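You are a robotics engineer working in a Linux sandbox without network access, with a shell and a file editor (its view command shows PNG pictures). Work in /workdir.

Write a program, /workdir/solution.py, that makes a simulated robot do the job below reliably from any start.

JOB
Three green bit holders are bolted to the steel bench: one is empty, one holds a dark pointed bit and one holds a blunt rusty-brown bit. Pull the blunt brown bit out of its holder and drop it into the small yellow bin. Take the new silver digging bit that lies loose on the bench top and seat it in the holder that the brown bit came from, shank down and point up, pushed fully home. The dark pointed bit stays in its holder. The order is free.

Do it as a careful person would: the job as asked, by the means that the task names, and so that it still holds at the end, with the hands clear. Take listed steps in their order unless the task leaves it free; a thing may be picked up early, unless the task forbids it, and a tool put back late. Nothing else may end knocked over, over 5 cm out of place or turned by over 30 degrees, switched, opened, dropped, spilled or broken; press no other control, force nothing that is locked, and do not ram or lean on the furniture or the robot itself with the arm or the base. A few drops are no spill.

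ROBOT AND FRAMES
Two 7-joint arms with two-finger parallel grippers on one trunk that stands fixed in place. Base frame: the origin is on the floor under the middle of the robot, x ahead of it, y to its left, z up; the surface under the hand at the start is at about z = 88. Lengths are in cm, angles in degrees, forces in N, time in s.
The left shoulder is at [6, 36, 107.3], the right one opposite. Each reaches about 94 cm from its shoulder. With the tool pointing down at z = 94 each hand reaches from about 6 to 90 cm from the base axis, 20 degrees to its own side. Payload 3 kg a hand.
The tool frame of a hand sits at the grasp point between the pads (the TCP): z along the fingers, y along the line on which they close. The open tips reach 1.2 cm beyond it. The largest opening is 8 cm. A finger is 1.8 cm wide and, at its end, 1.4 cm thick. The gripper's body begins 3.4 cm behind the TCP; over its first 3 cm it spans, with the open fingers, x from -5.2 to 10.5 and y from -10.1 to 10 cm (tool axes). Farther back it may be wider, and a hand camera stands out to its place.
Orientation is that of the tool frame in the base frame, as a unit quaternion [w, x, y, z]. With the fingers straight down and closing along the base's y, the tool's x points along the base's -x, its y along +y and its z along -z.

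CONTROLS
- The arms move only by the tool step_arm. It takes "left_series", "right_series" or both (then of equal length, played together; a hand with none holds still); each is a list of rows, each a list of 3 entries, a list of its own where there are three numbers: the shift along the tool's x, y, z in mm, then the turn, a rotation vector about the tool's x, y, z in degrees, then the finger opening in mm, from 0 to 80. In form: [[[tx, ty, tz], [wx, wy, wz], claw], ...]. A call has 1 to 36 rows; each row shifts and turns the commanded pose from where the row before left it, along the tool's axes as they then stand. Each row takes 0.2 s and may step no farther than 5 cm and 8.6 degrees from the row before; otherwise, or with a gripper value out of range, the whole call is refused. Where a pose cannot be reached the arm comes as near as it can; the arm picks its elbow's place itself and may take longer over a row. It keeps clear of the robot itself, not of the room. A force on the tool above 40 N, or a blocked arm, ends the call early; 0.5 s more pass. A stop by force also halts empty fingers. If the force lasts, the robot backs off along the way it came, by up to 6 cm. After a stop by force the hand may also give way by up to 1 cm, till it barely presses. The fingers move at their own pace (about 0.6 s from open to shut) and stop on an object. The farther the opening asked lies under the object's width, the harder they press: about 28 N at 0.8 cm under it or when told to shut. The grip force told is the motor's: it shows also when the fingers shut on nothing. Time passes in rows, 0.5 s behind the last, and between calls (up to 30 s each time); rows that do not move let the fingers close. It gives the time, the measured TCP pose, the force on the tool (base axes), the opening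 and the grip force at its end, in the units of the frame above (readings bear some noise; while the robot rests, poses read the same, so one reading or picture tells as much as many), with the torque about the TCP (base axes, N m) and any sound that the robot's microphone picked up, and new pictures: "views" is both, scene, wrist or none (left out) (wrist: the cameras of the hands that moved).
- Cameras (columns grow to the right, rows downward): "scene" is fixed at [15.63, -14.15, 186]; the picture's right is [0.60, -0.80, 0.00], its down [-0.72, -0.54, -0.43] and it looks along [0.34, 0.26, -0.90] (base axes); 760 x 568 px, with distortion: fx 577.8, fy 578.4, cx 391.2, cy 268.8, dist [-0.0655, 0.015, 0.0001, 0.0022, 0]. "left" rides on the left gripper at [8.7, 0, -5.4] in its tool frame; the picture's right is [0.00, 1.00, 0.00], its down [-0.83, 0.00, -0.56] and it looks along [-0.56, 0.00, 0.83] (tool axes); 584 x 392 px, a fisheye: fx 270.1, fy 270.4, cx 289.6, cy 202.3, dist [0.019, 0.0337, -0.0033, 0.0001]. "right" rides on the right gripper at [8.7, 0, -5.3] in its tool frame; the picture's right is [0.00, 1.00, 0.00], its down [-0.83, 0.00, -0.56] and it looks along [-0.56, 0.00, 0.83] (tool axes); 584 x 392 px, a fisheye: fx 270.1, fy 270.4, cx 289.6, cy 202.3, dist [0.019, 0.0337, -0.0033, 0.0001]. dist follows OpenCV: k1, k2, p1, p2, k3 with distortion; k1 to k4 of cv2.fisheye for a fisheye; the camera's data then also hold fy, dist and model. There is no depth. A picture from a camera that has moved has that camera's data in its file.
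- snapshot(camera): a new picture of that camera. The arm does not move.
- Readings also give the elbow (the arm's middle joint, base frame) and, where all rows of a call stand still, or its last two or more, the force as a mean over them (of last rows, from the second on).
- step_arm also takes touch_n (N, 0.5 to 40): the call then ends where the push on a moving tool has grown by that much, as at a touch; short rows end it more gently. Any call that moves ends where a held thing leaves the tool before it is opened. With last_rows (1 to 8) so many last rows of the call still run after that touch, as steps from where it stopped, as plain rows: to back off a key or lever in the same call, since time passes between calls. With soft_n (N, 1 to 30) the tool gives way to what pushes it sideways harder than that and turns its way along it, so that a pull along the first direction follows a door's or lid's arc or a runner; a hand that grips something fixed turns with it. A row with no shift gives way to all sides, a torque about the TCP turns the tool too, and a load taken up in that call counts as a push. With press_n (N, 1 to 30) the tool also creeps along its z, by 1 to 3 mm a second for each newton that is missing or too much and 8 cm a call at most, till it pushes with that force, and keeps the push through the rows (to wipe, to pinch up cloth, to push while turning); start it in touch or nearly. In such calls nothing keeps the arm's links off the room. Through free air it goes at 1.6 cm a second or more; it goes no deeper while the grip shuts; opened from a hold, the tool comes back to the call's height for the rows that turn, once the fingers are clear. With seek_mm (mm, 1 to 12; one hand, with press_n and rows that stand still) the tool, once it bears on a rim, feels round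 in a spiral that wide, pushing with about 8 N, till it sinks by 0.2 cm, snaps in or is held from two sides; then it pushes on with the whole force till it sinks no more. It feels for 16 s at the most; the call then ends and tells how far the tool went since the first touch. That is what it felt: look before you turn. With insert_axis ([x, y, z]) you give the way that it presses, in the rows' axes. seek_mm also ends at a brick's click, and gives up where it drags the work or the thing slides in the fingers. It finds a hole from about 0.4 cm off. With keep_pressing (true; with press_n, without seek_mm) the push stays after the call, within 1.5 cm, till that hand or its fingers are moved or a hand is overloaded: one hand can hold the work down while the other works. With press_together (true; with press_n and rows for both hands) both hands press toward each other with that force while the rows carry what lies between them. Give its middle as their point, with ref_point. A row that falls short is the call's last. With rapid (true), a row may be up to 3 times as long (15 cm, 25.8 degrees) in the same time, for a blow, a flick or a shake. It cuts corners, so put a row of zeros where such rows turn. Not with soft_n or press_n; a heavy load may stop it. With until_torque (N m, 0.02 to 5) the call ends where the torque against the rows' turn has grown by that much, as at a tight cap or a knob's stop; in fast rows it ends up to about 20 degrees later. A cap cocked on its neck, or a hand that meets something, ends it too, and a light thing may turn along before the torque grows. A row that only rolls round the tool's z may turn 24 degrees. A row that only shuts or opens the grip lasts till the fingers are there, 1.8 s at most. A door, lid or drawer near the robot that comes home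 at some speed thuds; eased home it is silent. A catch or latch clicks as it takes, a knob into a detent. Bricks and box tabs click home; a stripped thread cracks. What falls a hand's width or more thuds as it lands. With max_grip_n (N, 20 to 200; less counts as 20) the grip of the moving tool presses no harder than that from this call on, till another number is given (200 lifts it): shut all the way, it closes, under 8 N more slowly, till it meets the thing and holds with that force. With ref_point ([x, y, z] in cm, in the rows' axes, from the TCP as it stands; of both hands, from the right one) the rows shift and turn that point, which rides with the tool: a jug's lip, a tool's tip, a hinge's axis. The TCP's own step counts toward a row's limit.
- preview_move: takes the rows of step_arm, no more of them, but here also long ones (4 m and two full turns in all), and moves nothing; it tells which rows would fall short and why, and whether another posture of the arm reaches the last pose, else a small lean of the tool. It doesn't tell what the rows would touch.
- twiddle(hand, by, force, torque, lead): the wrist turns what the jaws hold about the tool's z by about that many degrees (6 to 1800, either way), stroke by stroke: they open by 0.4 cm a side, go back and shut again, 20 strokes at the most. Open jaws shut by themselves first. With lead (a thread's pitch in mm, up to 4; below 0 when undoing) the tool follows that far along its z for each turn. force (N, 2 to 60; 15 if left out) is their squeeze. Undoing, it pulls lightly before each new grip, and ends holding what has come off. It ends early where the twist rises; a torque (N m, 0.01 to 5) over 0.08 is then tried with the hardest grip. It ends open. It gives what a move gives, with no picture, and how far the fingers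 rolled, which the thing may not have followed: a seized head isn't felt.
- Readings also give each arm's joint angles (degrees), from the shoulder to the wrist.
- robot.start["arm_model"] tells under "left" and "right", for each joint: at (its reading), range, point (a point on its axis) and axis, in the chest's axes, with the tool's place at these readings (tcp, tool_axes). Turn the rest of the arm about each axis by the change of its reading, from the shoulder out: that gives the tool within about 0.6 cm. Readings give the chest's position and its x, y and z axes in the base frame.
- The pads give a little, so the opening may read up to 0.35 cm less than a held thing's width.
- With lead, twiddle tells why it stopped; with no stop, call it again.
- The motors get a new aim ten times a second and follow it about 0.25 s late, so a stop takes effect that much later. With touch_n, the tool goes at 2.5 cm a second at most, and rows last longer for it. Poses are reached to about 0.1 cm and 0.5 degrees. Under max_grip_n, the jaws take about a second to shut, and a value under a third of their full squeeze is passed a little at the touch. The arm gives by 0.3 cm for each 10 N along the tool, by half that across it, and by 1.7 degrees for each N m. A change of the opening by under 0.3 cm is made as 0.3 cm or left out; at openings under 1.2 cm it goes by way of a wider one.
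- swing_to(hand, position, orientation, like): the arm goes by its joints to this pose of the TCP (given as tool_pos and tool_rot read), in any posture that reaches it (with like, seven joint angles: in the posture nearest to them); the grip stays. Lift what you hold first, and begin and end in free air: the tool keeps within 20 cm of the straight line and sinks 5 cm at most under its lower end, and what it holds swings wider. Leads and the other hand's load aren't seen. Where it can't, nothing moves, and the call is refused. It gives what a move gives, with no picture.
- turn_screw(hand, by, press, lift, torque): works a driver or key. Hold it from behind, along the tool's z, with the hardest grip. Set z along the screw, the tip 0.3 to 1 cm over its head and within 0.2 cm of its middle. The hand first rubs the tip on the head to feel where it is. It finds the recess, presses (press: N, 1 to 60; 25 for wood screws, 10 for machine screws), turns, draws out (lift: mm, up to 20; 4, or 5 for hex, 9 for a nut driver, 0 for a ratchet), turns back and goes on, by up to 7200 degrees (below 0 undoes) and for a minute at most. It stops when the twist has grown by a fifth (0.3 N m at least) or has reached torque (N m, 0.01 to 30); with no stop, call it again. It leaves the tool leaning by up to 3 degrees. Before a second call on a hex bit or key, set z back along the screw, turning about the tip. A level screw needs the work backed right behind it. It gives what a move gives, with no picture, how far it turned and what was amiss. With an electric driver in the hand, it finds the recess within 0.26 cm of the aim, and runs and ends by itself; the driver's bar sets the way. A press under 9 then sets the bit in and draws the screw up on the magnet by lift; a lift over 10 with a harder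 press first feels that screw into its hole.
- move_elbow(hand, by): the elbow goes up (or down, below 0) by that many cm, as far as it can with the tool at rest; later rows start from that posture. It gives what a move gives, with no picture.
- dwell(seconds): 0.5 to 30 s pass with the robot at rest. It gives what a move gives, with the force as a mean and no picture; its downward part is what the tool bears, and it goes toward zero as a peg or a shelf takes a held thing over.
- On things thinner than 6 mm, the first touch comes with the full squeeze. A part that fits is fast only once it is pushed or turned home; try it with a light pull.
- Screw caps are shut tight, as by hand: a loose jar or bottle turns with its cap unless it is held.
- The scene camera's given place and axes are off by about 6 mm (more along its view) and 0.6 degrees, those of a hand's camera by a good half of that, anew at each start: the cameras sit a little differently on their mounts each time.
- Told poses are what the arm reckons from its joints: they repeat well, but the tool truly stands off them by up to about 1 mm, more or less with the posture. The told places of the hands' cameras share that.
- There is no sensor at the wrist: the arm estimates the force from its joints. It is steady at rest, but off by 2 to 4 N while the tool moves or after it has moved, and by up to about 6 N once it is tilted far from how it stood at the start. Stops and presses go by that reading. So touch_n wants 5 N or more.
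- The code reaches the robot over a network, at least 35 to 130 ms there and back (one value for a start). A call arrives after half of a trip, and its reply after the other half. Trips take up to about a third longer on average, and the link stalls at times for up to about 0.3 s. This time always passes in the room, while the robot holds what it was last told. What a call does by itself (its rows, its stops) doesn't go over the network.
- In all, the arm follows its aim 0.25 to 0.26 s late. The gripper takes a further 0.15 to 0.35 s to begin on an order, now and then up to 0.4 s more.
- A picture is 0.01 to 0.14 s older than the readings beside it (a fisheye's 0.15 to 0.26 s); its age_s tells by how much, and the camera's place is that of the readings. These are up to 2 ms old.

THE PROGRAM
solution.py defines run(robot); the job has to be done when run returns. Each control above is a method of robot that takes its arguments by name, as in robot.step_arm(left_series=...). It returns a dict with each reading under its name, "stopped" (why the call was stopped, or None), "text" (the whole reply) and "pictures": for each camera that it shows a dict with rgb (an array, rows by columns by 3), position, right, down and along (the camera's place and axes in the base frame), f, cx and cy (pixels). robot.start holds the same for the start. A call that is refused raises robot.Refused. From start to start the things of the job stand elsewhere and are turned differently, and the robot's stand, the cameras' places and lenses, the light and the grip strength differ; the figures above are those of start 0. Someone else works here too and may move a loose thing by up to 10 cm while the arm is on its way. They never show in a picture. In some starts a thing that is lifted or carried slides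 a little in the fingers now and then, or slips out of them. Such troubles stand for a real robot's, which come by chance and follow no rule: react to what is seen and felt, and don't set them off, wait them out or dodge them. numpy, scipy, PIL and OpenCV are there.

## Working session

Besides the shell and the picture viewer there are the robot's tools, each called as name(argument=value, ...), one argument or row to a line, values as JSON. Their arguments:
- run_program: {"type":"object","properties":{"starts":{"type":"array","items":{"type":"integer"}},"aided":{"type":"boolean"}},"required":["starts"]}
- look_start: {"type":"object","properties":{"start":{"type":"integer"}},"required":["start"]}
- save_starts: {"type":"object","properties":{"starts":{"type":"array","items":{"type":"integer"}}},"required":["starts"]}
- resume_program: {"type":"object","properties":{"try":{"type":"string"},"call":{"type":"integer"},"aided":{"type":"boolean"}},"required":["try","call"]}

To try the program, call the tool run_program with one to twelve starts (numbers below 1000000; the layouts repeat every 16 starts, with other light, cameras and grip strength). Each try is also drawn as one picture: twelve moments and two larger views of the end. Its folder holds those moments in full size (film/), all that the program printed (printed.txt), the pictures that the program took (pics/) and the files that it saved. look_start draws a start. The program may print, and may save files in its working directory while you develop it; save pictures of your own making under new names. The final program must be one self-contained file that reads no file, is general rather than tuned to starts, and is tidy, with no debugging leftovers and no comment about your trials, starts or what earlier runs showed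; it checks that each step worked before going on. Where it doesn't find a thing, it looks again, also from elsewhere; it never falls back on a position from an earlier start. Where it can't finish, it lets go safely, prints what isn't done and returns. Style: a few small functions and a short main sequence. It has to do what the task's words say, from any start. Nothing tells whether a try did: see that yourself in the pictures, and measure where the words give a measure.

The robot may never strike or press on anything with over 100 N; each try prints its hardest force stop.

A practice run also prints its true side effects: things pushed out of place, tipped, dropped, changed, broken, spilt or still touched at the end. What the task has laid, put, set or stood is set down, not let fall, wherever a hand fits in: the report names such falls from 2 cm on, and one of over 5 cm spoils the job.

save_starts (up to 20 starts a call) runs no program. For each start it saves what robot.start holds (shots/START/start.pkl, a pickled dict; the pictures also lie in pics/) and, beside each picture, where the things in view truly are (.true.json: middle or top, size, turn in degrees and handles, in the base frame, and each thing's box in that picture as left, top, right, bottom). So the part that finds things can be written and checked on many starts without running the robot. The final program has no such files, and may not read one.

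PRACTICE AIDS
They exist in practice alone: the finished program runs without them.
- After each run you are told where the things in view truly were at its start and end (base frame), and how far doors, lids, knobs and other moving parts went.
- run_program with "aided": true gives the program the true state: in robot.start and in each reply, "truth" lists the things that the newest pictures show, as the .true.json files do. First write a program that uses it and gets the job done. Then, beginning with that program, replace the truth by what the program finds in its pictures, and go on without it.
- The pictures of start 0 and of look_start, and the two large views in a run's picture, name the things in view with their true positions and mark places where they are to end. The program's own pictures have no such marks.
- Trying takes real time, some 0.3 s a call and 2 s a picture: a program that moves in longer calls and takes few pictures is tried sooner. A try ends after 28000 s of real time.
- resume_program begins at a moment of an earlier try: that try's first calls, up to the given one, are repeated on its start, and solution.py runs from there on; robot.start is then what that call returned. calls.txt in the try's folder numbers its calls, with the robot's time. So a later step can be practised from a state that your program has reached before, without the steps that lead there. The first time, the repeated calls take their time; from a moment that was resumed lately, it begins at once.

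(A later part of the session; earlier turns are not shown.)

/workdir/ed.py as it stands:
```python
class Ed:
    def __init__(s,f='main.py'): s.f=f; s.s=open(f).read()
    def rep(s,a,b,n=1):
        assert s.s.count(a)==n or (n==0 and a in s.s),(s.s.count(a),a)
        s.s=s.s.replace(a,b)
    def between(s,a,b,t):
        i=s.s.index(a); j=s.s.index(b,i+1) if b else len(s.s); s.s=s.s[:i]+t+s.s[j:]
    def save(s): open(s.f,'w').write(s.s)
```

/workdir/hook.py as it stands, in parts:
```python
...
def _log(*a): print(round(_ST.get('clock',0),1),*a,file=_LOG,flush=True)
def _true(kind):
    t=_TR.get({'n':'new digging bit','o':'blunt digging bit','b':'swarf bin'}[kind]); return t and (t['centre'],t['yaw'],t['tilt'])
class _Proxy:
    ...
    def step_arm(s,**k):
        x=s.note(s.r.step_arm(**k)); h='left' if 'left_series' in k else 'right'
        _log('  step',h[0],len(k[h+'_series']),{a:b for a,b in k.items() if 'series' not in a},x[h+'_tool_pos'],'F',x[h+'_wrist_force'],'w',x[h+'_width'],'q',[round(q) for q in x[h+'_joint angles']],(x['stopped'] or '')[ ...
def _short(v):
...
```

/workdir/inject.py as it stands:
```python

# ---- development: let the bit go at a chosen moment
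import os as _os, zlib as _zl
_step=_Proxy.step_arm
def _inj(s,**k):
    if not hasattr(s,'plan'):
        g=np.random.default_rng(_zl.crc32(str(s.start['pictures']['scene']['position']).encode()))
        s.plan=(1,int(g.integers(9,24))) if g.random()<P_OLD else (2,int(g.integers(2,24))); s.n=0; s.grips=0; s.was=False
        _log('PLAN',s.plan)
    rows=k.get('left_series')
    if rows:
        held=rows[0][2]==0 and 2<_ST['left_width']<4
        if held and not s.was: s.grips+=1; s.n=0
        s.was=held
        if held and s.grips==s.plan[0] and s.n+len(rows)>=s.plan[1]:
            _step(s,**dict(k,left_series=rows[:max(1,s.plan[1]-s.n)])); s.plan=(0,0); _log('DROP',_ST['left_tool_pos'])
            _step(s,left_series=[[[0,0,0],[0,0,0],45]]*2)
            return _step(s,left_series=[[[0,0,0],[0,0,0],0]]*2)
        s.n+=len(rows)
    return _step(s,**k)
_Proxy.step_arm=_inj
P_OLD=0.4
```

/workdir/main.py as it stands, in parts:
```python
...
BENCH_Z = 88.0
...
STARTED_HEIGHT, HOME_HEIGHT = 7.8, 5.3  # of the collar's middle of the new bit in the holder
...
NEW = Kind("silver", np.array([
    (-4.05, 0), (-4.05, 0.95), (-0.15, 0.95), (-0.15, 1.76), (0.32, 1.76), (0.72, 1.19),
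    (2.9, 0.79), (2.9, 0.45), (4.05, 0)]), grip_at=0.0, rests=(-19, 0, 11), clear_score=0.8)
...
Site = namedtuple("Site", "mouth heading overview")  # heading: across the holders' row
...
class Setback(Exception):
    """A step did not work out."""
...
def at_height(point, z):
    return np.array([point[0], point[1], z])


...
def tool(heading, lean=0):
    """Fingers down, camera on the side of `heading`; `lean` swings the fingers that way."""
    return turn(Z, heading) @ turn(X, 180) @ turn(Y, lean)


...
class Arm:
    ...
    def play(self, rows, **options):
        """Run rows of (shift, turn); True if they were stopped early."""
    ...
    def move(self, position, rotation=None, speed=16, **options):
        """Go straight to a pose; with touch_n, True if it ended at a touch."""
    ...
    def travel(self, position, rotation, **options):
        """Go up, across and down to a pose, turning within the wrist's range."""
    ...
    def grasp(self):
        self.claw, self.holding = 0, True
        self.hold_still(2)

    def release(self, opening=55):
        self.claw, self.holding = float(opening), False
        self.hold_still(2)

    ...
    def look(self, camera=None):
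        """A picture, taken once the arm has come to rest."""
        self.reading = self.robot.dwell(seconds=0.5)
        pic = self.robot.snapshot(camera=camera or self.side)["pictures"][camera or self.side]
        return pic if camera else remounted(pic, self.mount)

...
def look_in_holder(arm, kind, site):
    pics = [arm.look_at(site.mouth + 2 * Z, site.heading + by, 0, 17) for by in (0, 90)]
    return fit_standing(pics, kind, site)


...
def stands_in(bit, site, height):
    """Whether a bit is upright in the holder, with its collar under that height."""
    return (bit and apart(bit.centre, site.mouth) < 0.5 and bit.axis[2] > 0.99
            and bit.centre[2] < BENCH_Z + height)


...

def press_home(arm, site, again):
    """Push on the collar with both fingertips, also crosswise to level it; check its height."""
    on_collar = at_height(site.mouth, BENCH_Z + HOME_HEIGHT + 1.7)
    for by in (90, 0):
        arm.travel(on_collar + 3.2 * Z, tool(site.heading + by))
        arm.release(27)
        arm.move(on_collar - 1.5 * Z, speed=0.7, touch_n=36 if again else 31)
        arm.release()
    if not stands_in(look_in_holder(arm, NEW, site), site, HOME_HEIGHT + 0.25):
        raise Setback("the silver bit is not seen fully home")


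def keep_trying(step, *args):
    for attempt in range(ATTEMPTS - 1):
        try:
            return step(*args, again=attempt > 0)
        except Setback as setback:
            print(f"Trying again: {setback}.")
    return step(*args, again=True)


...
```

View /workdir/runs/017_start3/film.png

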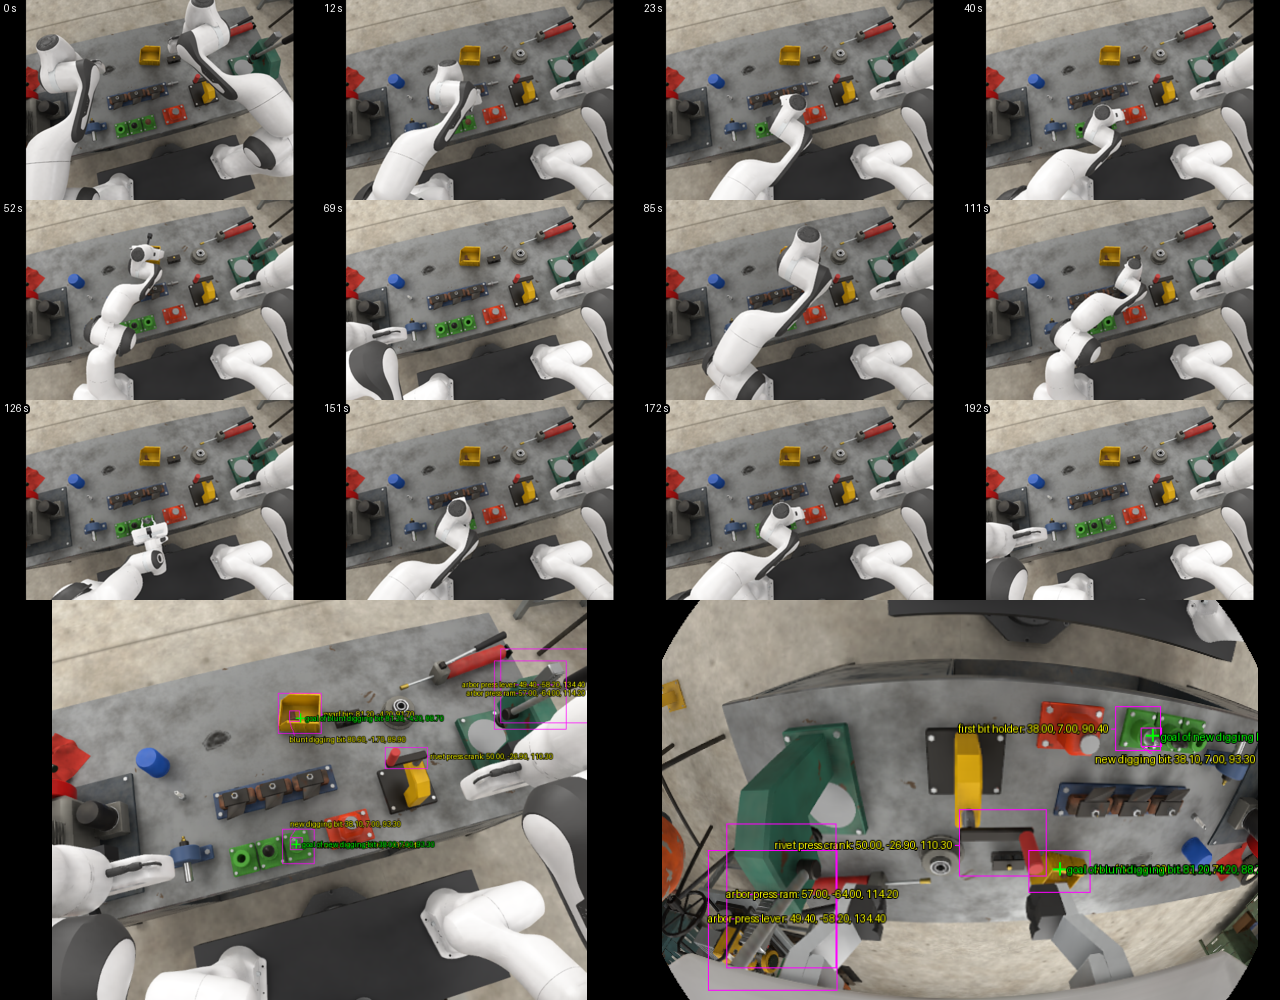

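```bash
cd /workdir && tail -32 runs/017_start291010/calls.txt | cut -c1-200; grep -il "click" -r runs/017_start3/*.txt runs/017_start291010/*.txt; cat res.py; sed -n '/^127.2/,$p' runs/017_start291010/log.txt | grep -v "  pic" | sed 's/ q \[[^]]*\]//' | cut -c1-200
```

```text
72 135.3 s dwell
73 135.5 s snapshot
74 141.0 s step_arm
75 142.0 s step_arm
76 143.5 s step_arm
77 144.9 s step_arm
78 148.0 s step_arm
79 149.1 s dwell
80 149.2 s snapshot
81 152.3 s step_arm
82 153.4 s dwell
83 153.5 s snapshot
84 155.2 s step_arm
85 156.4 s step_arm
86 157.8 s step_arm
87 164.2 s step_arm
88 166.9 s step_arm
89 168.1 s step_arm
90 171.2 s step_arm
91 172.4 s step_arm
92 173.8 s step_arm
93 179.4 s step_arm
94 181.1 s step_arm
95 182.3 s step_arm
96 183.2 s step_arm
97 184.3 s dwell
98 184.4 s snapshot
99 187.5 s step_arm
100 188.6 s dwell
101 188.8 s snapshot
102 191.5 s step_arm
103 194.6 s step_arm

def _run(robot):
    arm=Arm(robot,'left'); arm.claw=55; arm.mount=np.array(MOUNT); site=Site(np.array(MOUTH),0,None)
    press_home(arm,site,False)
MOUNT=[0.15021576661836608, -0.580972612021473, 0.13450106446627164, 0.0012758462331554405, 0.0017424416435672789, -7.111294768347257e-05]
MOUTH=[33.0,7.0,92.7]
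127.2 look_in_hand Bit([0.1  0.06 0.18] [ 1.   -0.01  0.  ] 0.47) true in tool [-0.08 -0.05  0.35] (91.0, 1)
131.8   step l 1 {} [32.78, 12.0, 97.34] F [2.4, -0.8, -3.9] w 3.46 
134.2   step l 9 {'touch_n': 8} [32.81, 12.02, 94.78] F [2.1, 2.2, -3.8] w 3.46 
135.3 look_in_hand Bit([0.08 0.02 0.17] [ 1.   -0.01  0.  ] 0.46) true in tool [-0.1  -0.01  0.4 ] (91.0, 1)
141.0   step l 7 {'touch_n': 6} [32.88, 11.6, 94.74] F [1.8, 2.7, -5.5] w 3.46 stopped in row 7 (left hand): the force on the tool changed by as much as was asked; the commanded pose now li
142.0   step l 2 {} [32.83, 11.99, 94.88] F [2.6, -1.6, -3.0] w 3.46 
142.0 feels_caught True
143.5   step l 2 {} [32.82, 11.97, 94.85] F [2.5, 0.6, -1.1] w 5.46 
143.5 insert None ([33.2, 12.2, 93.6], 92.0, 5)
144.9   step l 4 {} [32.77, 11.98, 104.97] F [0.1, 1.9, -4.3] w 5.46 
148.0   step l 12 {} [33.81, 12.05, 103.45] F [-1.7, 2.4, -2.1] w 5.46 
152.3   step l 12 {} [32.94, 12.83, 103.34] F [-0.5, 0.5, -0.5] w 5.46 
153.4 fit_standing Bit([33.13 12.18 93.44] [0.05 0.05 1.  ] 0.51) ([33.2, 12.2, 93.6], 92.0, 5)
155.2   step l 1 {} [32.9, 12.0, 105.0] F [-0.9, 0.4, -1.6] w 5.46 
156.4   step l 3 {} [33.0, 11.9, 98.23] F [-0.6, 0.5, 0.3] w 5.46 
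157.8   step l 2 {} [33.02, 11.93, 98.22] F [-0.9, 0.3, -1.4] w 2.66 
164.2   step l 34 {'touch_n': 31} [32.99, 11.78, 95.67] F [-1.0, 1.3, 6.2] w 2.56 stopped in row 28 (left hand): the force on the tool changed by as much as was asked; the commanded pose now l
166.9   step l 2 {} [33.01, 11.79, 95.79] F [-1.9, -1.2, -1.5] w 5.52 
168.1   step l 3 {} [33.01, 11.98, 104.67] F [0.1, 0.9, -2.1] w 5.52 
171.2   step l 12 {} [33.03, 11.91, 105.04] F [-1.1, 0.2, -1.3] w 5.52 
172.4   step l 3 {} [32.96, 12.02, 98.16] F [-1.5, 0.7, 0.3] w 5.52 
173.8   step l 2 {} [32.96, 12.03, 98.16] F [-0.9, 0.4, -0.2] w 2.72 
179.4   step l 34 {'touch_n': 31} [33.09, 11.99, 96.33] F [-2.5, 0.6, 7.1] w 2.44 stopped in row 25 (left hand): the force on the tool changed by as much as was asked; the commanded pose now l
181.1   step l 2 {} [33.08, 11.99, 96.31] F [-1.3, -0.7, -0.7] w 5.54 
182.3   step l 3 {} [33.0, 12.06, 104.63] F [-1.0, -0.8, -1.0] w 5.54 
183.2   step l 1 {} [33.78, 11.99, 103.47] F [-2.3, 0.6, 1.0] w 5.54 
187.5   step l 12 {} [32.94, 12.78, 103.26] F [-0.6, -1.1, -0.7] w 5.54 
188.6 fit_standing Bit([32.99 11.98 93.12] [ 0.01 -0.01  1.  ] 0.52) ([33.0, 12.0, 93.3], 91.0, 0)
188.6 press_home None ([33.0, 12.0, 93.3], 91.0, 0)
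191.5   step l 7 {} [32.96, 12.81, 123.07] F [-2.7, 0.2, -1.5] w 5.54 
194.6   step l 12 {} [31.99, 33.96, 136.02] F [0.0, 1.5, -2.2] w 5.54 
```

```bash
cd /workdir && cat > res2.py <<'EOF'

_s0=_Proxy.step_arm
def _s1(s,**k):
    x=_s0(s,**k)
    for l in x['text'].split('\n'):
        if 'sound' in l or 'click' in l or 'hear' in l: _log('SOUND',l)
    return x
_Proxy.step_arm=_s1
def _run(robot):
    arm=Arm(robot,'left'); arm.claw=55; m=np.array(_TR['first bit holder']['centre']); m[2]=92.7; site=Site(m,0,None)
    try: press_home(arm,site,False)
    except Setback: pass
    arm.travel(m+8*Z,tool(0)); arm.move(m+2.2*Z,tool(0),touch_n=10); arm.grasp()
    for i in range(12):
        arm.play([((0,0,-1.5),(0,0,0))]+[((0,0,0),(0,0,0))]*3)
        if i%3==2: arm.look(); _log(_true('n'))
    arm.release()
EOF
cat main.py hook.py res2.py > solution.py; grep -n "" runs/017_start3/calls.txt | sed -n 78,92p
```

```text
78:78 141.3 s step_arm
79:79 142.5 s step_arm
80:80 143.9 s step_arm
81:81 146.8 s step_arm
82:82 147.9 s dwell
83:83 148.0 s snapshot
84:84 151.0 s step_arm
85:85 152.0 s dwell
86:86 152.1 s snapshot
87:87 153.6 s step_arm
88:88 154.8 s step_arm
89:89 156.1 s step_arm
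90:90 162.7 s step_arm
91:91 164.9 s step_arm
92:92 166.1 s step_arm
```

resume_program(
  try="runs/017_start291010",
  call=83,
  aided=true,
)

```text
start 291010: the program ran to its end; ended at 223 s after 43 calls; force stops 0; side effects: none; picture: runs/018_start291010/film.png
truly, at the start (base frame, cm): first bit holder middle [33.0, 12.0, 90.4], turned 90.0 degrees; blunt digging bit middle [33.0, 12.0, 92.4], turned 90.0 degrees; swarf bin middle [73.1, 26.0, 91.7], turned -142.0 degrees; new digging bit middle [54.0, -8.9, 89.6], turned -180.0 degrees; rivet press crank middle [45.0, -21.9, 110.3], turned to 0.0 degrees (shut 0.0, open 1130.0); rivet press ram middle [45.0, -27.0, 98.0], slid to 0.0 (shut 0.0, open 2.6); third tooth nut middle [52.0, 27.0, 94.0], turned to 45.0 degrees (shut -1080.0, open 60.0); headed boom pin middle [34.0, -5.0, 95.7], slid to 0.0 (shut 0.0, open 1.2); part-worn digging bit middle [33.0, 20.5, 93.0], turned 90.0 degrees; first tooth nut middle [52.0, 3.0, 94.0], turned to 45.0 degrees (shut -1080.0, open 60.0); second tooth nut middle [52.0, 15.0, 94.0], turned to 45.0 degrees (shut -1080.0, open 60.0); arbor press lever middle [44.4, -53.2, 134.4], turned to -0.0 degrees (shut 0.0, open 110.0); new spark plug middle [58.0, 45.0, 90.8], turned 90.0 degrees; joining pin middle [71.0, -15.0, 90.9], slid to 0.0 (shut 0.0, open 1.0); joining link middle [71.0, -15.0, 89.8], turned 90.0 degrees
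truly, at the end (base frame, cm): first bit holder middle [33.0, 12.0, 90.4], turned 90.0 degrees; blunt digging bit middle [73.7, 25.0, 91.6], turned 82.0 degrees; swarf bin middle [73.1, 26.0, 91.7], turned -142.0 degrees; new digging bit middle [33.0, 12.0, 95.1], turned 90.0 degrees; part-worn digging bit middle [33.0, 20.5, 93.0], turned 90.0 degrees; headed boom pin middle [34.0, -5.0, 95.7], slid to 0.0 (shut 0.0, open 1.2); second tooth nut middle [52.0, 15.0, 94.0], turned to 45.0 degrees (shut -1080.0, open 60.0); first tooth nut middle [52.0, 3.0, 94.0], turned to 45.0 degrees (shut -1080.0, open 60.0); arbor press lever middle [44.4, -53.2, 134.4], turned to -0.0 degrees (shut 0.0, open 110.0); third tooth nut middle [52.0, 27.0, 94.0], turned to 45.0 degrees (shut -1080.0, open 60.0); rivet press crank middle [45.0, -21.9, 110.3], turned to 0.0 degrees (shut 0.0, open 1130.0); arbor press ram middle [52.0, -59.0, 114.2], slid to -0.0 (shut 0.0, open 7.0); new spark plug middle [58.0, 45.0, 90.8], turned 90.0 degrees
truly, parts that move: rivet press crank turns from 0 (shut) to 1130 (open) degrees: 0 at the start, 0 to 0 on the way, 0 at the end; rivet press ram slides from 0 (shut) to 26 (open) mm: 0 at the start, 0 to 0 on the way, 0 at the end; third tooth nut turns from -1080 (shut) to 60 (open) degrees: 45 at the start, 45 to 45 on the way, 45 at the end; headed boom pin slides from 0 (shut) to 12 (open) mm: 0 at the start, 0 to 0 on the way, 0 at the end; first tooth nut turns from -1080 (shut) to 60 (open) degrees: 45 at the start, 45 to 45 on the way, 45 at the end; second tooth nut turns from -1080 (shut) to 60 (open) degrees: 45 at the start, 45 to 45 on the way, 45 at the end; arbor press lever turns from 0 (shut) to 110 (open) degrees: -0 at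 the start, -0 to -0 on the way, -0 at the end; joining pin slides from 0 (shut) to 10 (open) mm: 0 at the start, 0 to 0 on the way, 0 at the end
```

```bash
cd /workdir && grep -v "  pic" runs/018_start291010/log.txt | sed 's/ q \[[^]]*\]//' | cut -c1-130 | grep -v "w 5\."
```

```text
157.1   step l 2 {} [33.08, 11.92, 98.15] F [-0.2, -0.7, 1.4] w 2.66 
163.6   step l 34 {'touch_n': 31} [33.03, 11.8, 95.71] F [-4.5, 0.3, 5.7] w 2.56 stopped in row 29 (left hand): the force on the t
163.6 SOUND heard: snap
173.5   step l 2 {} [33.03, 12.06, 98.22] F [0.9, 0.4, -1.3] w 2.72 
179.2   step l 34 {'touch_n': 31} [33.12, 11.95, 96.38] F [-2.3, 1.2, 7.5] w 2.4 stopped in row 26 (left hand): the force on the t
188.9 fit_standing Bit([33.03 11.96 93.  ] [-0.01 -0.01  1.  ] 0.52) ([33.0, 12.0, 93.3], 90.0, 0)
188.9 press_home None ([33.0, 12.0, 93.3], 90.0, 0)
199.0   step l 2 {} [33.01, 12.02, 94.92] F [0.6, 0.9, 0.7] w 3.48 
200.5   step l 4 {} [33.01, 12.02, 94.92] F [0.5, 0.7, -2.8] w 3.48 
201.9   step l 4 {} [33.01, 12.02, 94.92] F [0.9, 0.3, -9.6] w 3.48 
203.3   step l 4 {} [33.0, 12.02, 94.93] F [0.7, 0.2, -13.0] w 3.48 
204.5 ([33.0, 12.0, 93.3], 90.0, 0)
206.1   step l 4 {} [32.97, 12.02, 95.14] F [0.5, -2.9, -12.9] w 3.48 
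207.5   step l 4 {} [32.98, 12.01, 95.25] F [0.5, -1.7, -13.7] w 3.48 
208.9   step l 4 {} [33.0, 12.03, 95.44] F [-0.1, -1.3, -13.4] w 3.48 
210.1 ([33.0, 12.0, 93.8], 90.0, 0)
211.7   step l 4 {} [32.98, 12.0, 95.53] F [0.0, -1.4, -14.9] w 3.48 
213.1   step l 4 {} [32.98, 12.02, 95.71] F [-2.1, -0.5, -14.1] w 3.48 
214.5   step l 4 {} [32.96, 12.01, 95.87] F [-0.2, -2.2, -15.1] w 3.48 
215.7 ([33.0, 12.0, 94.3], 90.0, 0)
217.3   step l 4 {} [32.98, 12.04, 95.97] F [0.6, -2.0, -16.1] w 3.48 
218.7   step l 4 {} [33.0, 12.06, 96.15] F [1.7, -1.7, -15.2] w 3.48 
220.1   step l 4 {} [33.01, 12.02, 96.69] F [-0.3, -0.4, -3.3] w 3.48 
221.3 ([33.0, 12.0, 95.1], 90.0, 0)
```

```bash
cd /workdir && python3 - <<'EOF'
from ed import Ed
e=Ed()
e.between('def press_home(','def keep_trying','''def press_home(arm, site, again):
    """Push on the collar with both fingertips, also crosswise to level it; check its height."""
    on_collar, snapped = at_height(site.mouth, BENCH_Z + HOME_HEIGHT + 1.7), False
    for by in (90, 0):
        arm.travel(on_collar + 3.2 * Z, tool(site.heading + by))
        arm.release(27)
        arm.move(on_collar - 1.5 * Z, speed=0.7, touch_n=36 if again else 31)
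        snapped |= "snap" in arm.reading["text"]
        arm.release()
    if not snapped and not again:
        raise Setback("the silver bit was not heard to snap home")
    if not stands_in(look_in_holder(arm, NEW, site), site, HOME_HEIGHT + 0.25):
        raise Setback("the silver bit is not seen fully home")


''')
e.save()
e=Ed('hook.py')
e.rep("(x['stopped'] or '')[:110]); return x","(x['stopped'] or '')[:110]); [_log('SOUND',l) for l in x['text'].split('\\n') if 'heard' in l]; return x")
e.save()
EOF
cat main.py hook.py inject.py > solution.py
```

```text
(no output)
```

run_program(
  starts=[20,21,22,23,24,25,26,27],
  aided=true,
)

```text
start 20: the program ran to its end; ended at 254 s after 135 calls; force stops 0; side effects: none; picture: runs/019_start20/film.png
truly, at the start (base frame, cm): first bit holder middle [33.0, 7.0, 90.4], turned 90.0 degrees; blunt digging bit middle [33.0, 7.0, 92.4], turned 90.0 degrees; swarf bin middle [68.0, -2.1, 91.7], turned 165.0 degrees; new digging bit middle [54.0, -13.9, 89.6], turned -180.0 degrees; rivet press crank middle [45.0, -26.9, 110.3], turned to 0.0 degrees (shut 0.0, open 1130.0); rivet press ram middle [45.0, -32.0, 98.0], slid to 0.0 (shut 0.0, open 2.6); third tooth nut middle [52.0, 22.0, 94.0], turned to 45.0 degrees (shut -1080.0, open 60.0); second tooth nut middle [52.0, 10.0, 94.0], turned to 45.0 degrees (shut -1080.0, open 60.0); arbor press lever middle [44.4, -58.2, 134.4], turned to -0.0 degrees (shut 0.0, open 110.0); first tooth nut middle [52.0, -2.0, 94.0], turned to 45.0 degrees (shut -1080.0, open 60.0); part-worn digging bit middle [33.0, 15.5, 93.0], turned 90.0 degrees; hub bearing middle [69.0, -38.0, 93.3], slid to 0.0 (shut 0.0, open 1.5); headed boom pin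 middle [34.0, -10.0, 95.7], slid to 0.0 (shut 0.0, open 1.2); arbor press ram middle [52.0, -64.0, 114.2], slid to -0.0 (shut 0.0, open 7.0); joining pin middle [71.0, -20.0, 90.9], slid to 0.0 (shut 0.0, open 1.0); idler hub middle [69.0, -38.0, 90.2], turned 90.0 degrees
truly, at the end (base frame, cm): first bit holder middle [33.0, 7.0, 90.4], turned 90.0 degrees; blunt digging bit middle [67.4, -2.8, 91.6], turned 58.0 degrees; swarf bin middle [68.0, -2.1, 91.7], turned 165.0 degrees; new digging bit middle [33.0, 7.0, 93.3], turned 90.0 degrees; arbor press lever middle [44.4, -58.2, 134.4], turned to -0.0 degrees (shut 0.0, open 110.0); rivet press crank middle [45.0, -26.9, 110.3], turned to 0.0 degrees (shut 0.0, open 1130.0); arbor press ram middle [52.0, -64.0, 114.2], slid to -0.0 (shut 0.0, open 7.0)
truly, parts that move: rivet press crank turns from 0 (shut) to 1130 (open) degrees: 0 at the start, 0 to 0 on the way, 0 at the end; rivet press ram slides from 0 (shut) to 26 (open) mm: 0 at the start, 0 to 0 on the way, 0 at the end; third tooth nut turns from -1080 (shut) to 60 (open) degrees: 45 at the start, 45 to 45 on the way, 45 at the end; second tooth nut turns from -1080 (shut) to 60 (open) degrees: 45 at the start, 45 to 45 on the way, 45 at the end; arbor press lever turns from 0 (shut) to 110 (open) degrees: -0 at the start, -0 to -0 on the way, -0 at the end; first tooth nut turns from -1080 (shut) to 60 (open) degrees: 45 at the start, 45 to 45 on the way, 45 at the end; hub bearing slides from 0 (shut) to 15 (open) mm: 0 at the start, 0 to 0 on the way, 0 at the end; headed boom pin slides from 0 (shut) to 12 (open) mm: 0 at the start, 0 to 0 on the way, 0 at the end
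Trying again: the bit is not in the fingers.
Done.

start 21: the program ran to its end; ended at 522 s after 273 calls; force stops 0; side effects: none; picture: runs/019_start21/film.png
truly, at the start (base frame, cm): first bit holder middle [33.0, 12.0, 90.4], turned 90.0 degrees; blunt digging bit middle [33.0, 12.0, 92.4], turned 90.0 degrees; swarf bin middle [79.0, 4.7, 91.7], turned -57.0 degrees; new digging bit middle [54.0, -8.9, 89.6], turned -180.0 degrees; rivet press crank middle [45.0, -21.9, 110.3], turned to 0.0 degrees (shut 0.0, open 1130.0); third tooth nut middle [52.0, 27.0, 94.0], turned to 45.0 degrees (shut -1080.0, open 60.0); rivet press ram middle [45.0, -27.0, 98.0], slid to 0.0 (shut 0.0, open 2.6); second tooth nut middle [52.0, 15.0, 94.0], turned to 45.0 degrees (shut -1080.0, open 60.0); part-worn digging bit middle [33.0, 20.5, 93.0], turned 90.0 degrees; new spark plug middle [58.0, 45.0, 90.8], turned 90.0 degrees; joining pin middle [71.0, -15.0, 90.9], slid to 0.0 (shut 0.0, open 1.0); hub bearing middle [69.0, -33.0, 93.3], slid to 0.0 (shut 0.0, open 1.5); joining link middle [71.0, -15.0, 89.8], turned 90.0 degrees; first tooth nut middle [52.0, 3.0, 94.0], turned to 45.0 degrees (shut -1080.0, open 60.0); idler hub middle [69.0, -33.0, 90.2], turned 90.0 degrees; arbor press lever middle [44.4, -53.2, 134.4], turned to -0.0 degrees (shut 0.0, open 110.0)
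truly, at the end (base frame, cm): first bit holder middle [33.0, 12.0, 90.4], turned 90.0 degrees; blunt digging bit middle [76.5, 2.8, 89.9], turned -90.0 degrees; swarf bin middle [78.8, 4.8, 91.7], turned -57.0 degrees; new digging bit middle [33.0, 12.0, 93.3], turned 91.0 degrees; arbor press lever middle [44.4, -53.2, 134.4], turned to -0.0 degrees (shut 0.0, open 110.0); rivet press crank middle [45.6, -21.9, 110.3], turned to 7.0 degrees (shut 0.0, open 1130.0); arbor press ram middle [52.0, -59.0, 114.2], slid to -0.0 (shut 0.0, open 7.0); part-worn digging bit middle [33.0, 20.5, 93.0], turned 90.0 degrees
truly, parts that move: rivet press crank turns from 0 (shut) to 1130 (open) degrees: 0 at the start, 0 to 66.8 on the way, 7 at the end; third tooth nut turns from -1080 (shut) to 60 (open) degrees: 45 at the start, 45 to 45 on the way, 45 at the end; rivet press ram slides from 0 (shut) to 26 (open) mm: 0 at the start, 0 to 1.5 on the way, 0.2 at the end; second tooth nut turns from -1080 (shut) to 60 (open) degrees: 45 at the start, 45 to 45 on the way, 45 at the end; joining pin slides from 0 (shut) to 10 (open) mm: 0 at the start, 0 to 0 on the way, 0 at the end; hub bearing slides from 0 (shut) to 15 (open) mm: 0 at the start, 0 to 0 on the way, 0 at the end; first tooth nut turns from -1080 (shut) to 60 (open) degrees: 45 at the start, 45 to 45 on the way, 45 at the end; arbor press lever turns from 0 (shut) to 110 (open) degrees: -0 at the start, -0 to -0 on the way, -0 at the end
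Trying again: the bit is not in the fingers.
Trying again: the silver bit needs another grip.
Trying again: the silver bit needs another grip.
Trying again: the silver bit needs another grip.
Done.

start 22: the program ran to its end; ended at 503 s after 252 calls; force stops 0; side effects: new bit was dropped, not set down; picture: runs/019_start22/film.png
truly, at the start (base frame, cm): first bit holder middle [38.0, 7.0, 90.4], turned 90.0 degrees; blunt digging bit middle [38.0, 7.0, 92.4], turned 90.0 degrees; swarf bin middle [81.7, 20.1, 91.7], turned 72.0 degrees; new digging bit middle [59.0, -13.9, 89.6], turned -180.0 degrees; rivet press crank middle [50.0, -26.9, 110.3], turned to 0.0 degrees (shut 0.0, open 1130.0); rivet press ram middle [50.0, -32.0, 98.0], slid to 0.0 (shut 0.0, open 2.6); third tooth nut middle [57.0, 22.0, 94.0], turned to 45.0 degrees (shut -1080.0, open 60.0); joining pin middle [76.0, -20.0, 90.9], slid to 0.0 (shut 0.0, open 1.0); first tooth nut middle [57.0, -2.0, 94.0], turned to 45.0 degrees (shut -1080.0, open 60.0); joining link middle [76.0, -20.0, 89.8], turned 90.0 degrees; second tooth nut middle [57.0, 10.0, 94.0], turned to 45.0 degrees (shut -1080.0, open 60.0); hub bearing middle [74.0, -38.0, 93.3], slid to 0.0 (shut 0.0, open 1.5); headed boom pin middle [39.0, -10.0, 95.7], slid to 0.0 (shut 0.0, open 1.2); idler hub middle [74.0, -38.0, 90.2], turned 90.0 degrees; new spark plug middle [63.0, 40.0, 90.8], turned 90.0 degrees; part-worn digging bit middle [38.0, 15.5, 93.0], turned 90.0 degrees
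truly, at the end (base frame, cm): first bit holder middle [38.0, 7.0, 90.4], turned 90.0 degrees; blunt digging bit middle [81.9, 20.2, 91.6], turned 79.0 degrees; swarf bin middle [81.7, 20.1, 91.7], turned 72.0 degrees; new digging bit middle [37.6, 7.6, 94.1], turned -150.0 degrees; arbor press lever middle [49.4, -58.2, 134.4], turned to -0.0 degrees (shut 0.0, open 110.0); rivet press crank middle [50.0, -26.9, 110.3], turned to 0.0 degrees (shut 0.0, open 1130.0); rivet press ram middle [50.0, -32.0, 98.0], slid to 0.0 (shut 0.0, open 2.6); arbor press ram middle [57.0, -64.0, 114.2], slid to -0.0 (shut 0.0, open 7.0)
truly, parts that move: rivet press crank turns from 0 (shut) to 1130 (open) degrees: 0 at the start, 0 to 28.8 on the way, 0 at the end; rivet press ram slides from 0 (shut) to 26 (open) mm: 0 at the start, 0 to 0.6 on the way, 0 at the end; third tooth nut turns from -1080 (shut) to 60 (open) degrees: 45 at the start, 45 to 45 on the way, 45 at the end; joining pin slides from 0 (shut) to 10 (open) mm: 0 at the start, 0 to 0 on the way, 0 at the end; first tooth nut turns from -1080 (shut) to 60 (open) degrees: 45 at the start, 45 to 45 on the way, 45 at the end; second tooth nut turns from -1080 (shut) to 60 (open) degrees: 45 at the start, 45 to 45 on the way, 45 at the end; hub bearing slides from 0 (shut) to 15 (open) mm: 0 at the start, 0 to 0 on the way, 0 at the end; headed boom pin slides from 0 (shut) to 12 (open) mm: 0 at the start, 0 to 0 on the way, 0 at the end
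Trying again: the bit is not in the fingers.
Trying again: the silver bit needs another grip.
Trying again: the silver bit needs another grip.
Trying again: the silver bit needs another grip.
Trying again: the silver bit needs another grip.
Stopped: the silver bit is not seen standing in the holder. Not done: standing the silver bit in the holder, pushing the silver bit home.

start 23: the program ran to its end; ended at 346 s after 181 calls; force stops 0; side effects: riveter crank was changed; picture: runs/019_start23/film.png
truly, at the start (base frame, cm): first bit holder middle [38.0, 7.0, 90.4], turned 90.0 degrees; blunt digging bit middle [38.0, 7.0, 92.4], turned 90.0 degrees; swarf bin middle [83.5, 15.9, 91.7], turned -100.0 degrees; new digging bit middle [59.0, -13.9, 89.6], turned -180.0 degrees; rivet press crank middle [50.0, -26.9, 110.3], turned to 0.0 degrees (shut 0.0, open 1130.0); rivet press ram middle [50.0, -32.0, 98.0], slid to 0.0 (shut 0.0, open 2.6); hub bearing middle [74.0, -38.0, 93.3], slid to 0.0 (shut 0.0, open 1.5); joining pin middle [76.0, -20.0, 90.9], slid to 0.0 (shut 0.0, open 1.0); third tooth nut middle [57.0, 22.0, 94.0], turned to 45.0 degrees (shut -1080.0, open 60.0); joining link middle [76.0, -20.0, 89.8], turned 90.0 degrees; first tooth nut middle [57.0, -2.0, 94.0], turned to 45.0 degrees (shut -1080.0, open 60.0); part-worn digging bit middle [38.0, 15.5, 93.0], turned 90.0 degrees; second tooth nut middle [57.0, 10.0, 94.0], turned to 45.0 degrees (shut -1080.0, open 60.0); idler hub middle [74.0, -38.0, 90.2], turned 90.0 degrees; headed boom pin middle [39.0, -10.0, 95.7], slid to 0.0 (shut 0.0, open 1.2); arbor press ram middle [57.0, -64.0, 114.2], slid to -0.0 (shut 0.0, open 7.0)
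truly, at the end (base frame, cm): first bit holder middle [38.0, 7.0, 90.4], turned 90.0 degrees; blunt digging bit middle [82.9, 16.1, 90.0], turned -105.0 degrees; swarf bin middle [83.5, 15.9, 91.7], turned -100.0 degrees; new digging bit middle [38.0, 7.0, 93.3], turned 90.0 degrees; arbor press lever middle [49.4, -58.2, 134.4], turned to -0.0 degrees (shut 0.0, open 110.0); rivet press crank middle [51.8, -27.2, 110.3], turned to 20.1 degrees (shut 0.0, open 1130.0); rivet press ram middle [50.0, -32.0, 98.0], slid to 0.04 (shut 0.0, open 2.6); arbor press ram middle [57.0, -64.0, 114.2], slid to -0.0 (shut 0.0, open 7.0)
truly, parts that move: rivet press crank turns from 0 (shut) to 1130 (open) degrees: 0 at the start, 0 to 20.1 on the way, 20.1 at the end; rivet press ram slides from 0 (shut) to 26 (open) mm: 0 at the start, 0 to 0.4 on the way, 0.4 at the end; hub bearing slides from 0 (shut) to 15 (open) mm: 0 at the start, 0 to 0 on the way, 0 at the end; joining pin slides from 0 (shut) to 10 (open) mm: 0 at the start, 0 to 0 on the way, 0 at the end; third tooth nut turns from -1080 (shut) to 60 (open) degrees: 45 at the start, 45 to 45 on the way, 45 at the end; first tooth nut turns from -1080 (shut) to 60 (open) degrees: 45 at the start, 45 to 45 on the way, 45 at the end; second tooth nut turns from -1080 (shut) to 60 (open) degrees: 45 at the start, 45 to 45 on the way, 45 at the end; headed boom pin slides from 0 (shut) to 12 (open) mm: 0 at the start, 0 to 0 on the way, 0 at the end
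Trying again: the bit is not in the fingers.
Trying again: the silver bit needs another grip.
Done.

start 24: the program ran to its end; ended at 211 s after 122 calls; force stops 0; side effects: none; picture: runs/019_start24/film.png
truly, at the start (base frame, cm): first bit holder middle [33.0, 7.0, 90.4], turned 90.0 degrees; blunt digging bit middle [33.0, 7.0, 92.4], turned 90.0 degrees; swarf bin middle [76.9, 4.3, 91.7], turned 157.0 degrees; new digging bit middle [54.0, -13.9, 89.6], turned -180.0 degrees; rivet press crank middle [45.0, -26.9, 110.3], turned to 0.0 degrees (shut 0.0, open 1130.0); third tooth nut middle [52.0, 22.0, 94.0], turned to 45.0 degrees (shut -1080.0, open 60.0); second tooth nut middle [52.0, 10.0, 94.0], turned to 45.0 degrees (shut -1080.0, open 60.0); rivet press ram middle [45.0, -32.0, 98.0], slid to 0.0 (shut 0.0, open 2.6); joining pin middle [71.0, -20.0, 90.9], slid to 0.0 (shut 0.0, open 1.0); new spark plug middle [58.0, 40.0, 90.8], turned 90.0 degrees; joining link middle [71.0, -20.0, 89.8], turned 90.0 degrees; part-worn digging bit middle [33.0, 15.5, 93.0], turned 90.0 degrees; first tooth nut middle [52.0, -2.0, 94.0], turned to 45.0 degrees (shut -1080.0, open 60.0); hub bearing middle [69.0, -38.0, 93.3], slid to 0.0 (shut 0.0, open 1.5); idler hub middle [69.0, -38.0, 90.2], turned 90.0 degrees; headed boom pin middle [34.0, -10.0, 95.7], slid to 0.0 (shut 0.0, open 1.2)
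truly, at the end (base frame, cm): first bit holder middle [33.0, 7.0, 90.4], turned 90.0 degrees; blunt digging bit middle [75.7, 5.4, 90.0], turned 66.0 degrees; swarf bin middle [76.6, 4.5, 91.7], turned 157.0 degrees; new digging bit middle [33.0, 7.0, 93.3], turned 89.0 degrees; arbor press lever middle [44.4, -58.2, 134.4], turned to -0.0 degrees (shut 0.0, open 110.0); rivet press crank middle [45.0, -26.9, 110.3], turned to 0.0 degrees (shut 0.0, open 1130.0); rivet press ram middle [45.0, -32.0, 98.0], slid to 0.0 (shut 0.0, open 2.6); arbor press ram middle [52.0, -64.0, 114.2], slid to -0.0 (shut 0.0, open 7.0)
truly, parts that move: rivet press crank turns from 0 (shut) to 1130 (open) degrees: 0 at the start, 0 to 0 on the way, 0 at the end; third tooth nut turns from -1080 (shut) to 60 (open) degrees: 45 at the start, 45 to 45 on the way, 45 at the end; second tooth nut turns from -1080 (shut) to 60 (open) degrees: 45 at the start, 45 to 45 on the way, 45 at the end; rivet press ram slides from 0 (shut) to 26 (open) mm: 0 at the start, 0 to 0 on the way, 0 at the end; joining pin slides from 0 (shut) to 10 (open) mm: 0 at the start, 0 to 0 on the way, 0 at the end; first tooth nut turns from -1080 (shut) to 60 (open) degrees: 45 at the start, 45 to 45 on the way, 45 at the end; hub bearing slides from 0 (shut) to 15 (open) mm: 0 at the start, 0 to 0 on the way, 0 at the end; headed boom pin slides from 0 (shut) to 12 (open) mm: 0 at the start, 0 to 0 on the way, 0 at the end
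Trying again: the bit is not in the fingers.
Done.

start 25: the program ran to its end; ended at 253 s after 133 calls; force stops 0; side effects: none; picture: runs/019_start25/film.png
truly, at the start (base frame, cm): first bit holder middle [33.0, 7.0, 90.4], turned 90.0 degrees; blunt digging bit middle [33.0, 7.0, 92.4], turned 90.0 degrees; swarf bin middle [69.2, 11.6, 91.7], turned 116.0 degrees; new digging bit middle [54.0, -13.9, 89.6], turned -180.0 degrees; rivet press crank middle [45.0, -26.9, 110.3], turned to 0.0 degrees (shut 0.0, open 1130.0); third tooth nut middle [52.0, 22.0, 94.0], turned to 45.0 degrees (shut -1080.0, open 60.0); first tooth nut middle [52.0, -2.0, 94.0], turned to 45.0 degrees (shut -1080.0, open 60.0); second tooth nut middle [52.0, 10.0, 94.0], turned to 45.0 degrees (shut -1080.0, open 60.0); rivet press ram middle [45.0, -32.0, 98.0], slid to 0.0 (shut 0.0, open 2.6); part-worn digging bit middle [33.0, 15.5, 93.0], turned 90.0 degrees; joining pin middle [71.0, -20.0, 90.9], slid to 0.0 (shut 0.0, open 1.0); joining link middle [71.0, -20.0, 89.8], turned 90.0 degrees; headed boom pin middle [34.0, -10.0, 95.7], slid to 0.0 (shut 0.0, open 1.2); new spark plug middle [58.0, 40.0, 90.8], turned 90.0 degrees; hub bearing middle [69.0, -38.0, 93.3], slid to 0.0 (shut 0.0, open 1.5); idler hub middle [69.0, -38.0, 90.2], turned 90.0 degrees
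truly, at the end (base frame, cm): first bit holder middle [33.0, 7.0, 90.4], turned 90.0 degrees; blunt digging bit middle [68.7, 11.6, 91.6], turned 68.0 degrees; swarf bin middle [69.2, 11.6, 91.7], turned 116.0 degrees; new digging bit middle [33.0, 7.0, 93.3], turned 90.0 degrees; arbor press lever middle [44.4, -58.2, 134.4], turned to -0.0 degrees (shut 0.0, open 110.0); rivet press crank middle [45.0, -26.9, 110.3], turned to 0.0 degrees (shut 0.0, open 1130.0); arbor press ram middle [52.0, -64.0, 114.2], slid to -0.0 (shut 0.0, open 7.0)
truly, parts that move: rivet press crank turns from 0 (shut) to 1130 (open) degrees: 0 at the start, 0 to 0 on the way, 0 at the end; third tooth nut turns from -1080 (shut) to 60 (open) degrees: 45 at the start, 45 to 45 on the way, 45 at the end; first tooth nut turns from -1080 (shut) to 60 (open) degrees: 45 at the start, 45 to 45 on the way, 45 at the end; second tooth nut turns from -1080 (shut) to 60 (open) degrees: 45 at the start, 45 to 45 on the way, 45 at the end; rivet press ram slides from 0 (shut) to 26 (open) mm: 0 at the start, 0 to 0 on the way, 0 at the end; joining pin slides from 0 (shut) to 10 (open) mm: 0 at the start, 0 to 0 on the way, 0 at the end; headed boom pin slides from 0 (shut) to 12 (open) mm: 0 at the start, 0 to 0 on the way, 0 at the end; hub bearing slides from 0 (shut) to 15 (open) mm: 0 at the start, 0 to 0 on the way, 0 at the end
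Trying again: the bit is not in the fingers.
Done.

start 26: the program ran to its end; ended at 360 s after 216 calls; force stops 0; side effects: none; picture: runs/019_start26/film.png
truly, at the start (base frame, cm): first bit holder middle [33.0, 2.0, 90.4], turned 90.0 degrees; blunt digging bit middle [33.0, 2.0, 92.4], turned 90.0 degrees; swarf bin middle [76.5, 3.7, 91.7], turned 15.0 degrees; new digging bit middle [54.0, -18.9, 89.6], turned -180.0 degrees; rivet press crank middle [45.0, -31.9, 110.3], turned to 0.0 degrees (shut 0.0, open 1130.0); third tooth nut middle [52.0, 17.0, 94.0], turned to 45.0 degrees (shut -1080.0, open 60.0); hub bearing middle [69.0, -43.0, 93.3], slid to 0.0 (shut 0.0, open 1.5); joining pin middle [71.0, -25.0, 90.9], slid to 0.0 (shut 0.0, open 1.0); new spark plug middle [58.0, 35.0, 90.8], turned 90.0 degrees; joining link middle [71.0, -25.0, 89.8], turned 90.0 degrees; idler hub middle [69.0, -43.0, 90.2], turned 90.0 degrees; new oil filter middle [71.0, 42.0, 92.4], turned 90.0 degrees; first tooth nut middle [52.0, -7.0, 94.0], turned to 45.0 degrees (shut -1080.0, open 60.0); second tooth nut middle [52.0, 5.0, 94.0], turned to 45.0 degrees (shut -1080.0, open 60.0); headed boom pin middle [34.0, -15.0, 95.7], slid to 0.0 (shut 0.0, open 1.2); used oil filter middle [55.0, 57.5, 98.9], turned 90.0 degrees
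truly, at the end (base frame, cm): first bit holder middle [33.0, 2.0, 90.4], turned 90.0 degrees; blunt digging bit middle [74.8, 6.6, 89.9], turned 71.0 degrees; swarf bin middle [76.3, 3.8, 91.7], turned 14.0 degrees; new digging bit middle [69.6, -35.5, 89.6], turned 119.0 degrees; rivet press crank middle [45.0, -31.9, 110.3], turned to 0.0 degrees (shut 0.0, open 1130.0); arbor press lever middle [44.4, -63.2, 134.4], turned to -0.0 degrees (shut 0.0, open 110.0); sooty spark plug middle [46.0, 68.0, 117.3], turned 90.0 degrees; headed boom pin middle [34.0, -15.0, 95.7], slid to 0.0 (shut 0.0, open 1.2)
truly, parts that move: rivet press crank turns from 0 (shut) to 1130 (open) degrees: 0 at the start, 0 to 0 on the way, 0 at the end; third tooth nut turns from -1080 (shut) to 60 (open) degrees: 45 at the start, 45 to 45 on the way, 45 at the end; hub bearing slides from 0 (shut) to 15 (open) mm: 0 at the start, 0 to 0 on the way, 0 at the end; joining pin slides from 0 (shut) to 10 (open) mm: 0 at the start, 0 to 0 on the way, 0 at the end; first tooth nut turns from -1080 (shut) to 60 (open) degrees: 45 at the start, 45 to 45 on the way, 45 at the end; second tooth nut turns from -1080 (shut) to 60 (open) degrees: 45 at the start, 45 to 45 on the way, 45 at the end; headed boom pin slides from 0 (shut) to 12 (open) mm: 0 at the start, 0 to 0 on the way, 0 at the end; arbor press lever turns from 0 (shut) to 110 (open) degrees: -0 at the start, -0 to -0 on the way, -0 at the end
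Trying again: the bit is not in the fingers.
Trying again: the silver bit was not found.
Trying again: the silver bit was not found.
Trying again: the silver bit was not found.
Trying again: the silver bit was not found.
Stopped: the silver bit was not found. Not done: standing the silver bit in the holder, pushing the silver bit home.

start 27: the program ran to its end; ended at 531 s after 287 calls; force stops 0; side effects: riveter crank was changed; picture: runs/019_start27/film.png
truly, at the start (base frame, cm): first bit holder middle [33.0, 12.0, 90.4], turned 90.0 degrees; blunt digging bit middle [33.0, 12.0, 92.4], turned 90.0 degrees; swarf bin middle [69.6, 18.0, 91.7], turned 76.0 degrees; new digging bit middle [54.0, -8.9, 89.6], turned -180.0 degrees; rivet press crank middle [45.0, -21.9, 110.3], turned to 0.0 degrees (shut 0.0, open 1130.0); first tooth nut middle [52.0, 3.0, 94.0], turned to 45.0 degrees (shut -1080.0, open 60.0); joining pin middle [71.0, -15.0, 90.9], slid to 0.0 (shut 0.0, open 1.0); rivet press ram middle [45.0, -27.0, 98.0], slid to 0.0 (shut 0.0, open 2.6); joining link middle [71.0, -15.0, 89.8], turned 90.0 degrees; headed boom pin middle [34.0, -5.0, 95.7], slid to 0.0 (shut 0.0, open 1.2); second tooth nut middle [52.0, 15.0, 94.0], turned to 45.0 degrees (shut -1080.0, open 60.0); third tooth nut middle [52.0, 27.0, 94.0], turned to 45.0 degrees (shut -1080.0, open 60.0); hub bearing middle [69.0, -33.0, 93.3], slid to 0.0 (shut 0.0, open 1.5); idler hub middle [69.0, -33.0, 90.2], turned 90.0 degrees; new spark plug middle [58.0, 45.0, 90.8], turned 90.0 degrees; used oil filter middle [55.0, 67.5, 98.9], turned 90.0 degrees
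truly, at the end (base frame, cm): first bit holder middle [33.0, 12.0, 90.4], turned 90.0 degrees; blunt digging bit middle [69.2, 18.1, 91.6], turned 74.0 degrees; swarf bin middle [69.6, 18.0, 91.7], turned 76.0 degrees; new digging bit middle [33.0, 12.0, 93.3], turned 121.0 degrees; arbor press lever middle [44.4, -53.2, 134.4], turned to -0.0 degrees (shut 0.0, open 110.0); rivet press crank middle [49.9, -28.3, 110.3], turned to 105.0 degrees (shut 0.0, open 1130.0); arbor press ram middle [52.0, -59.0, 114.2], slid to -0.0 (shut 0.0, open 7.0)
truly, parts that move: rivet press crank turns from 0 (shut) to 1130 (open) degrees: 0 at the start, 0 to 105 on the way, 105 at the end; first tooth nut turns from -1080 (shut) to 60 (open) degrees: 45 at the start, 45 to 45 on the way, 45 at the end; joining pin slides from 0 (shut) to 10 (open) mm: 0 at the start, 0 to 0 on the way, 0 at the end; rivet press ram slides from 0 (shut) to 26 (open) mm: 0 at the start, 0 to 2.3 on the way, 2.3 at the end; headed boom pin slides from 0 (shut) to 12 (open) mm: 0 at the start, 0 to 0 on the way, 0 at the end; second tooth nut turns from -1080 (shut) to 60 (open) degrees: 45 at the start, 45 to 45 on the way, 45 at the end; third tooth nut turns from -1080 (shut) to 60 (open) degrees: 45 at the start, 45 to 45 on the way, 45 at the end; hub bearing slides from 0 (shut) to 15 (open) mm: 0 at the start, 0 to 0 on the way, 0 at the end
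Trying again: the bit is not in the fingers.
Trying again: the hand has no room round the silver bit.
Trying again: the silver bit needs another grip.
Done.
```

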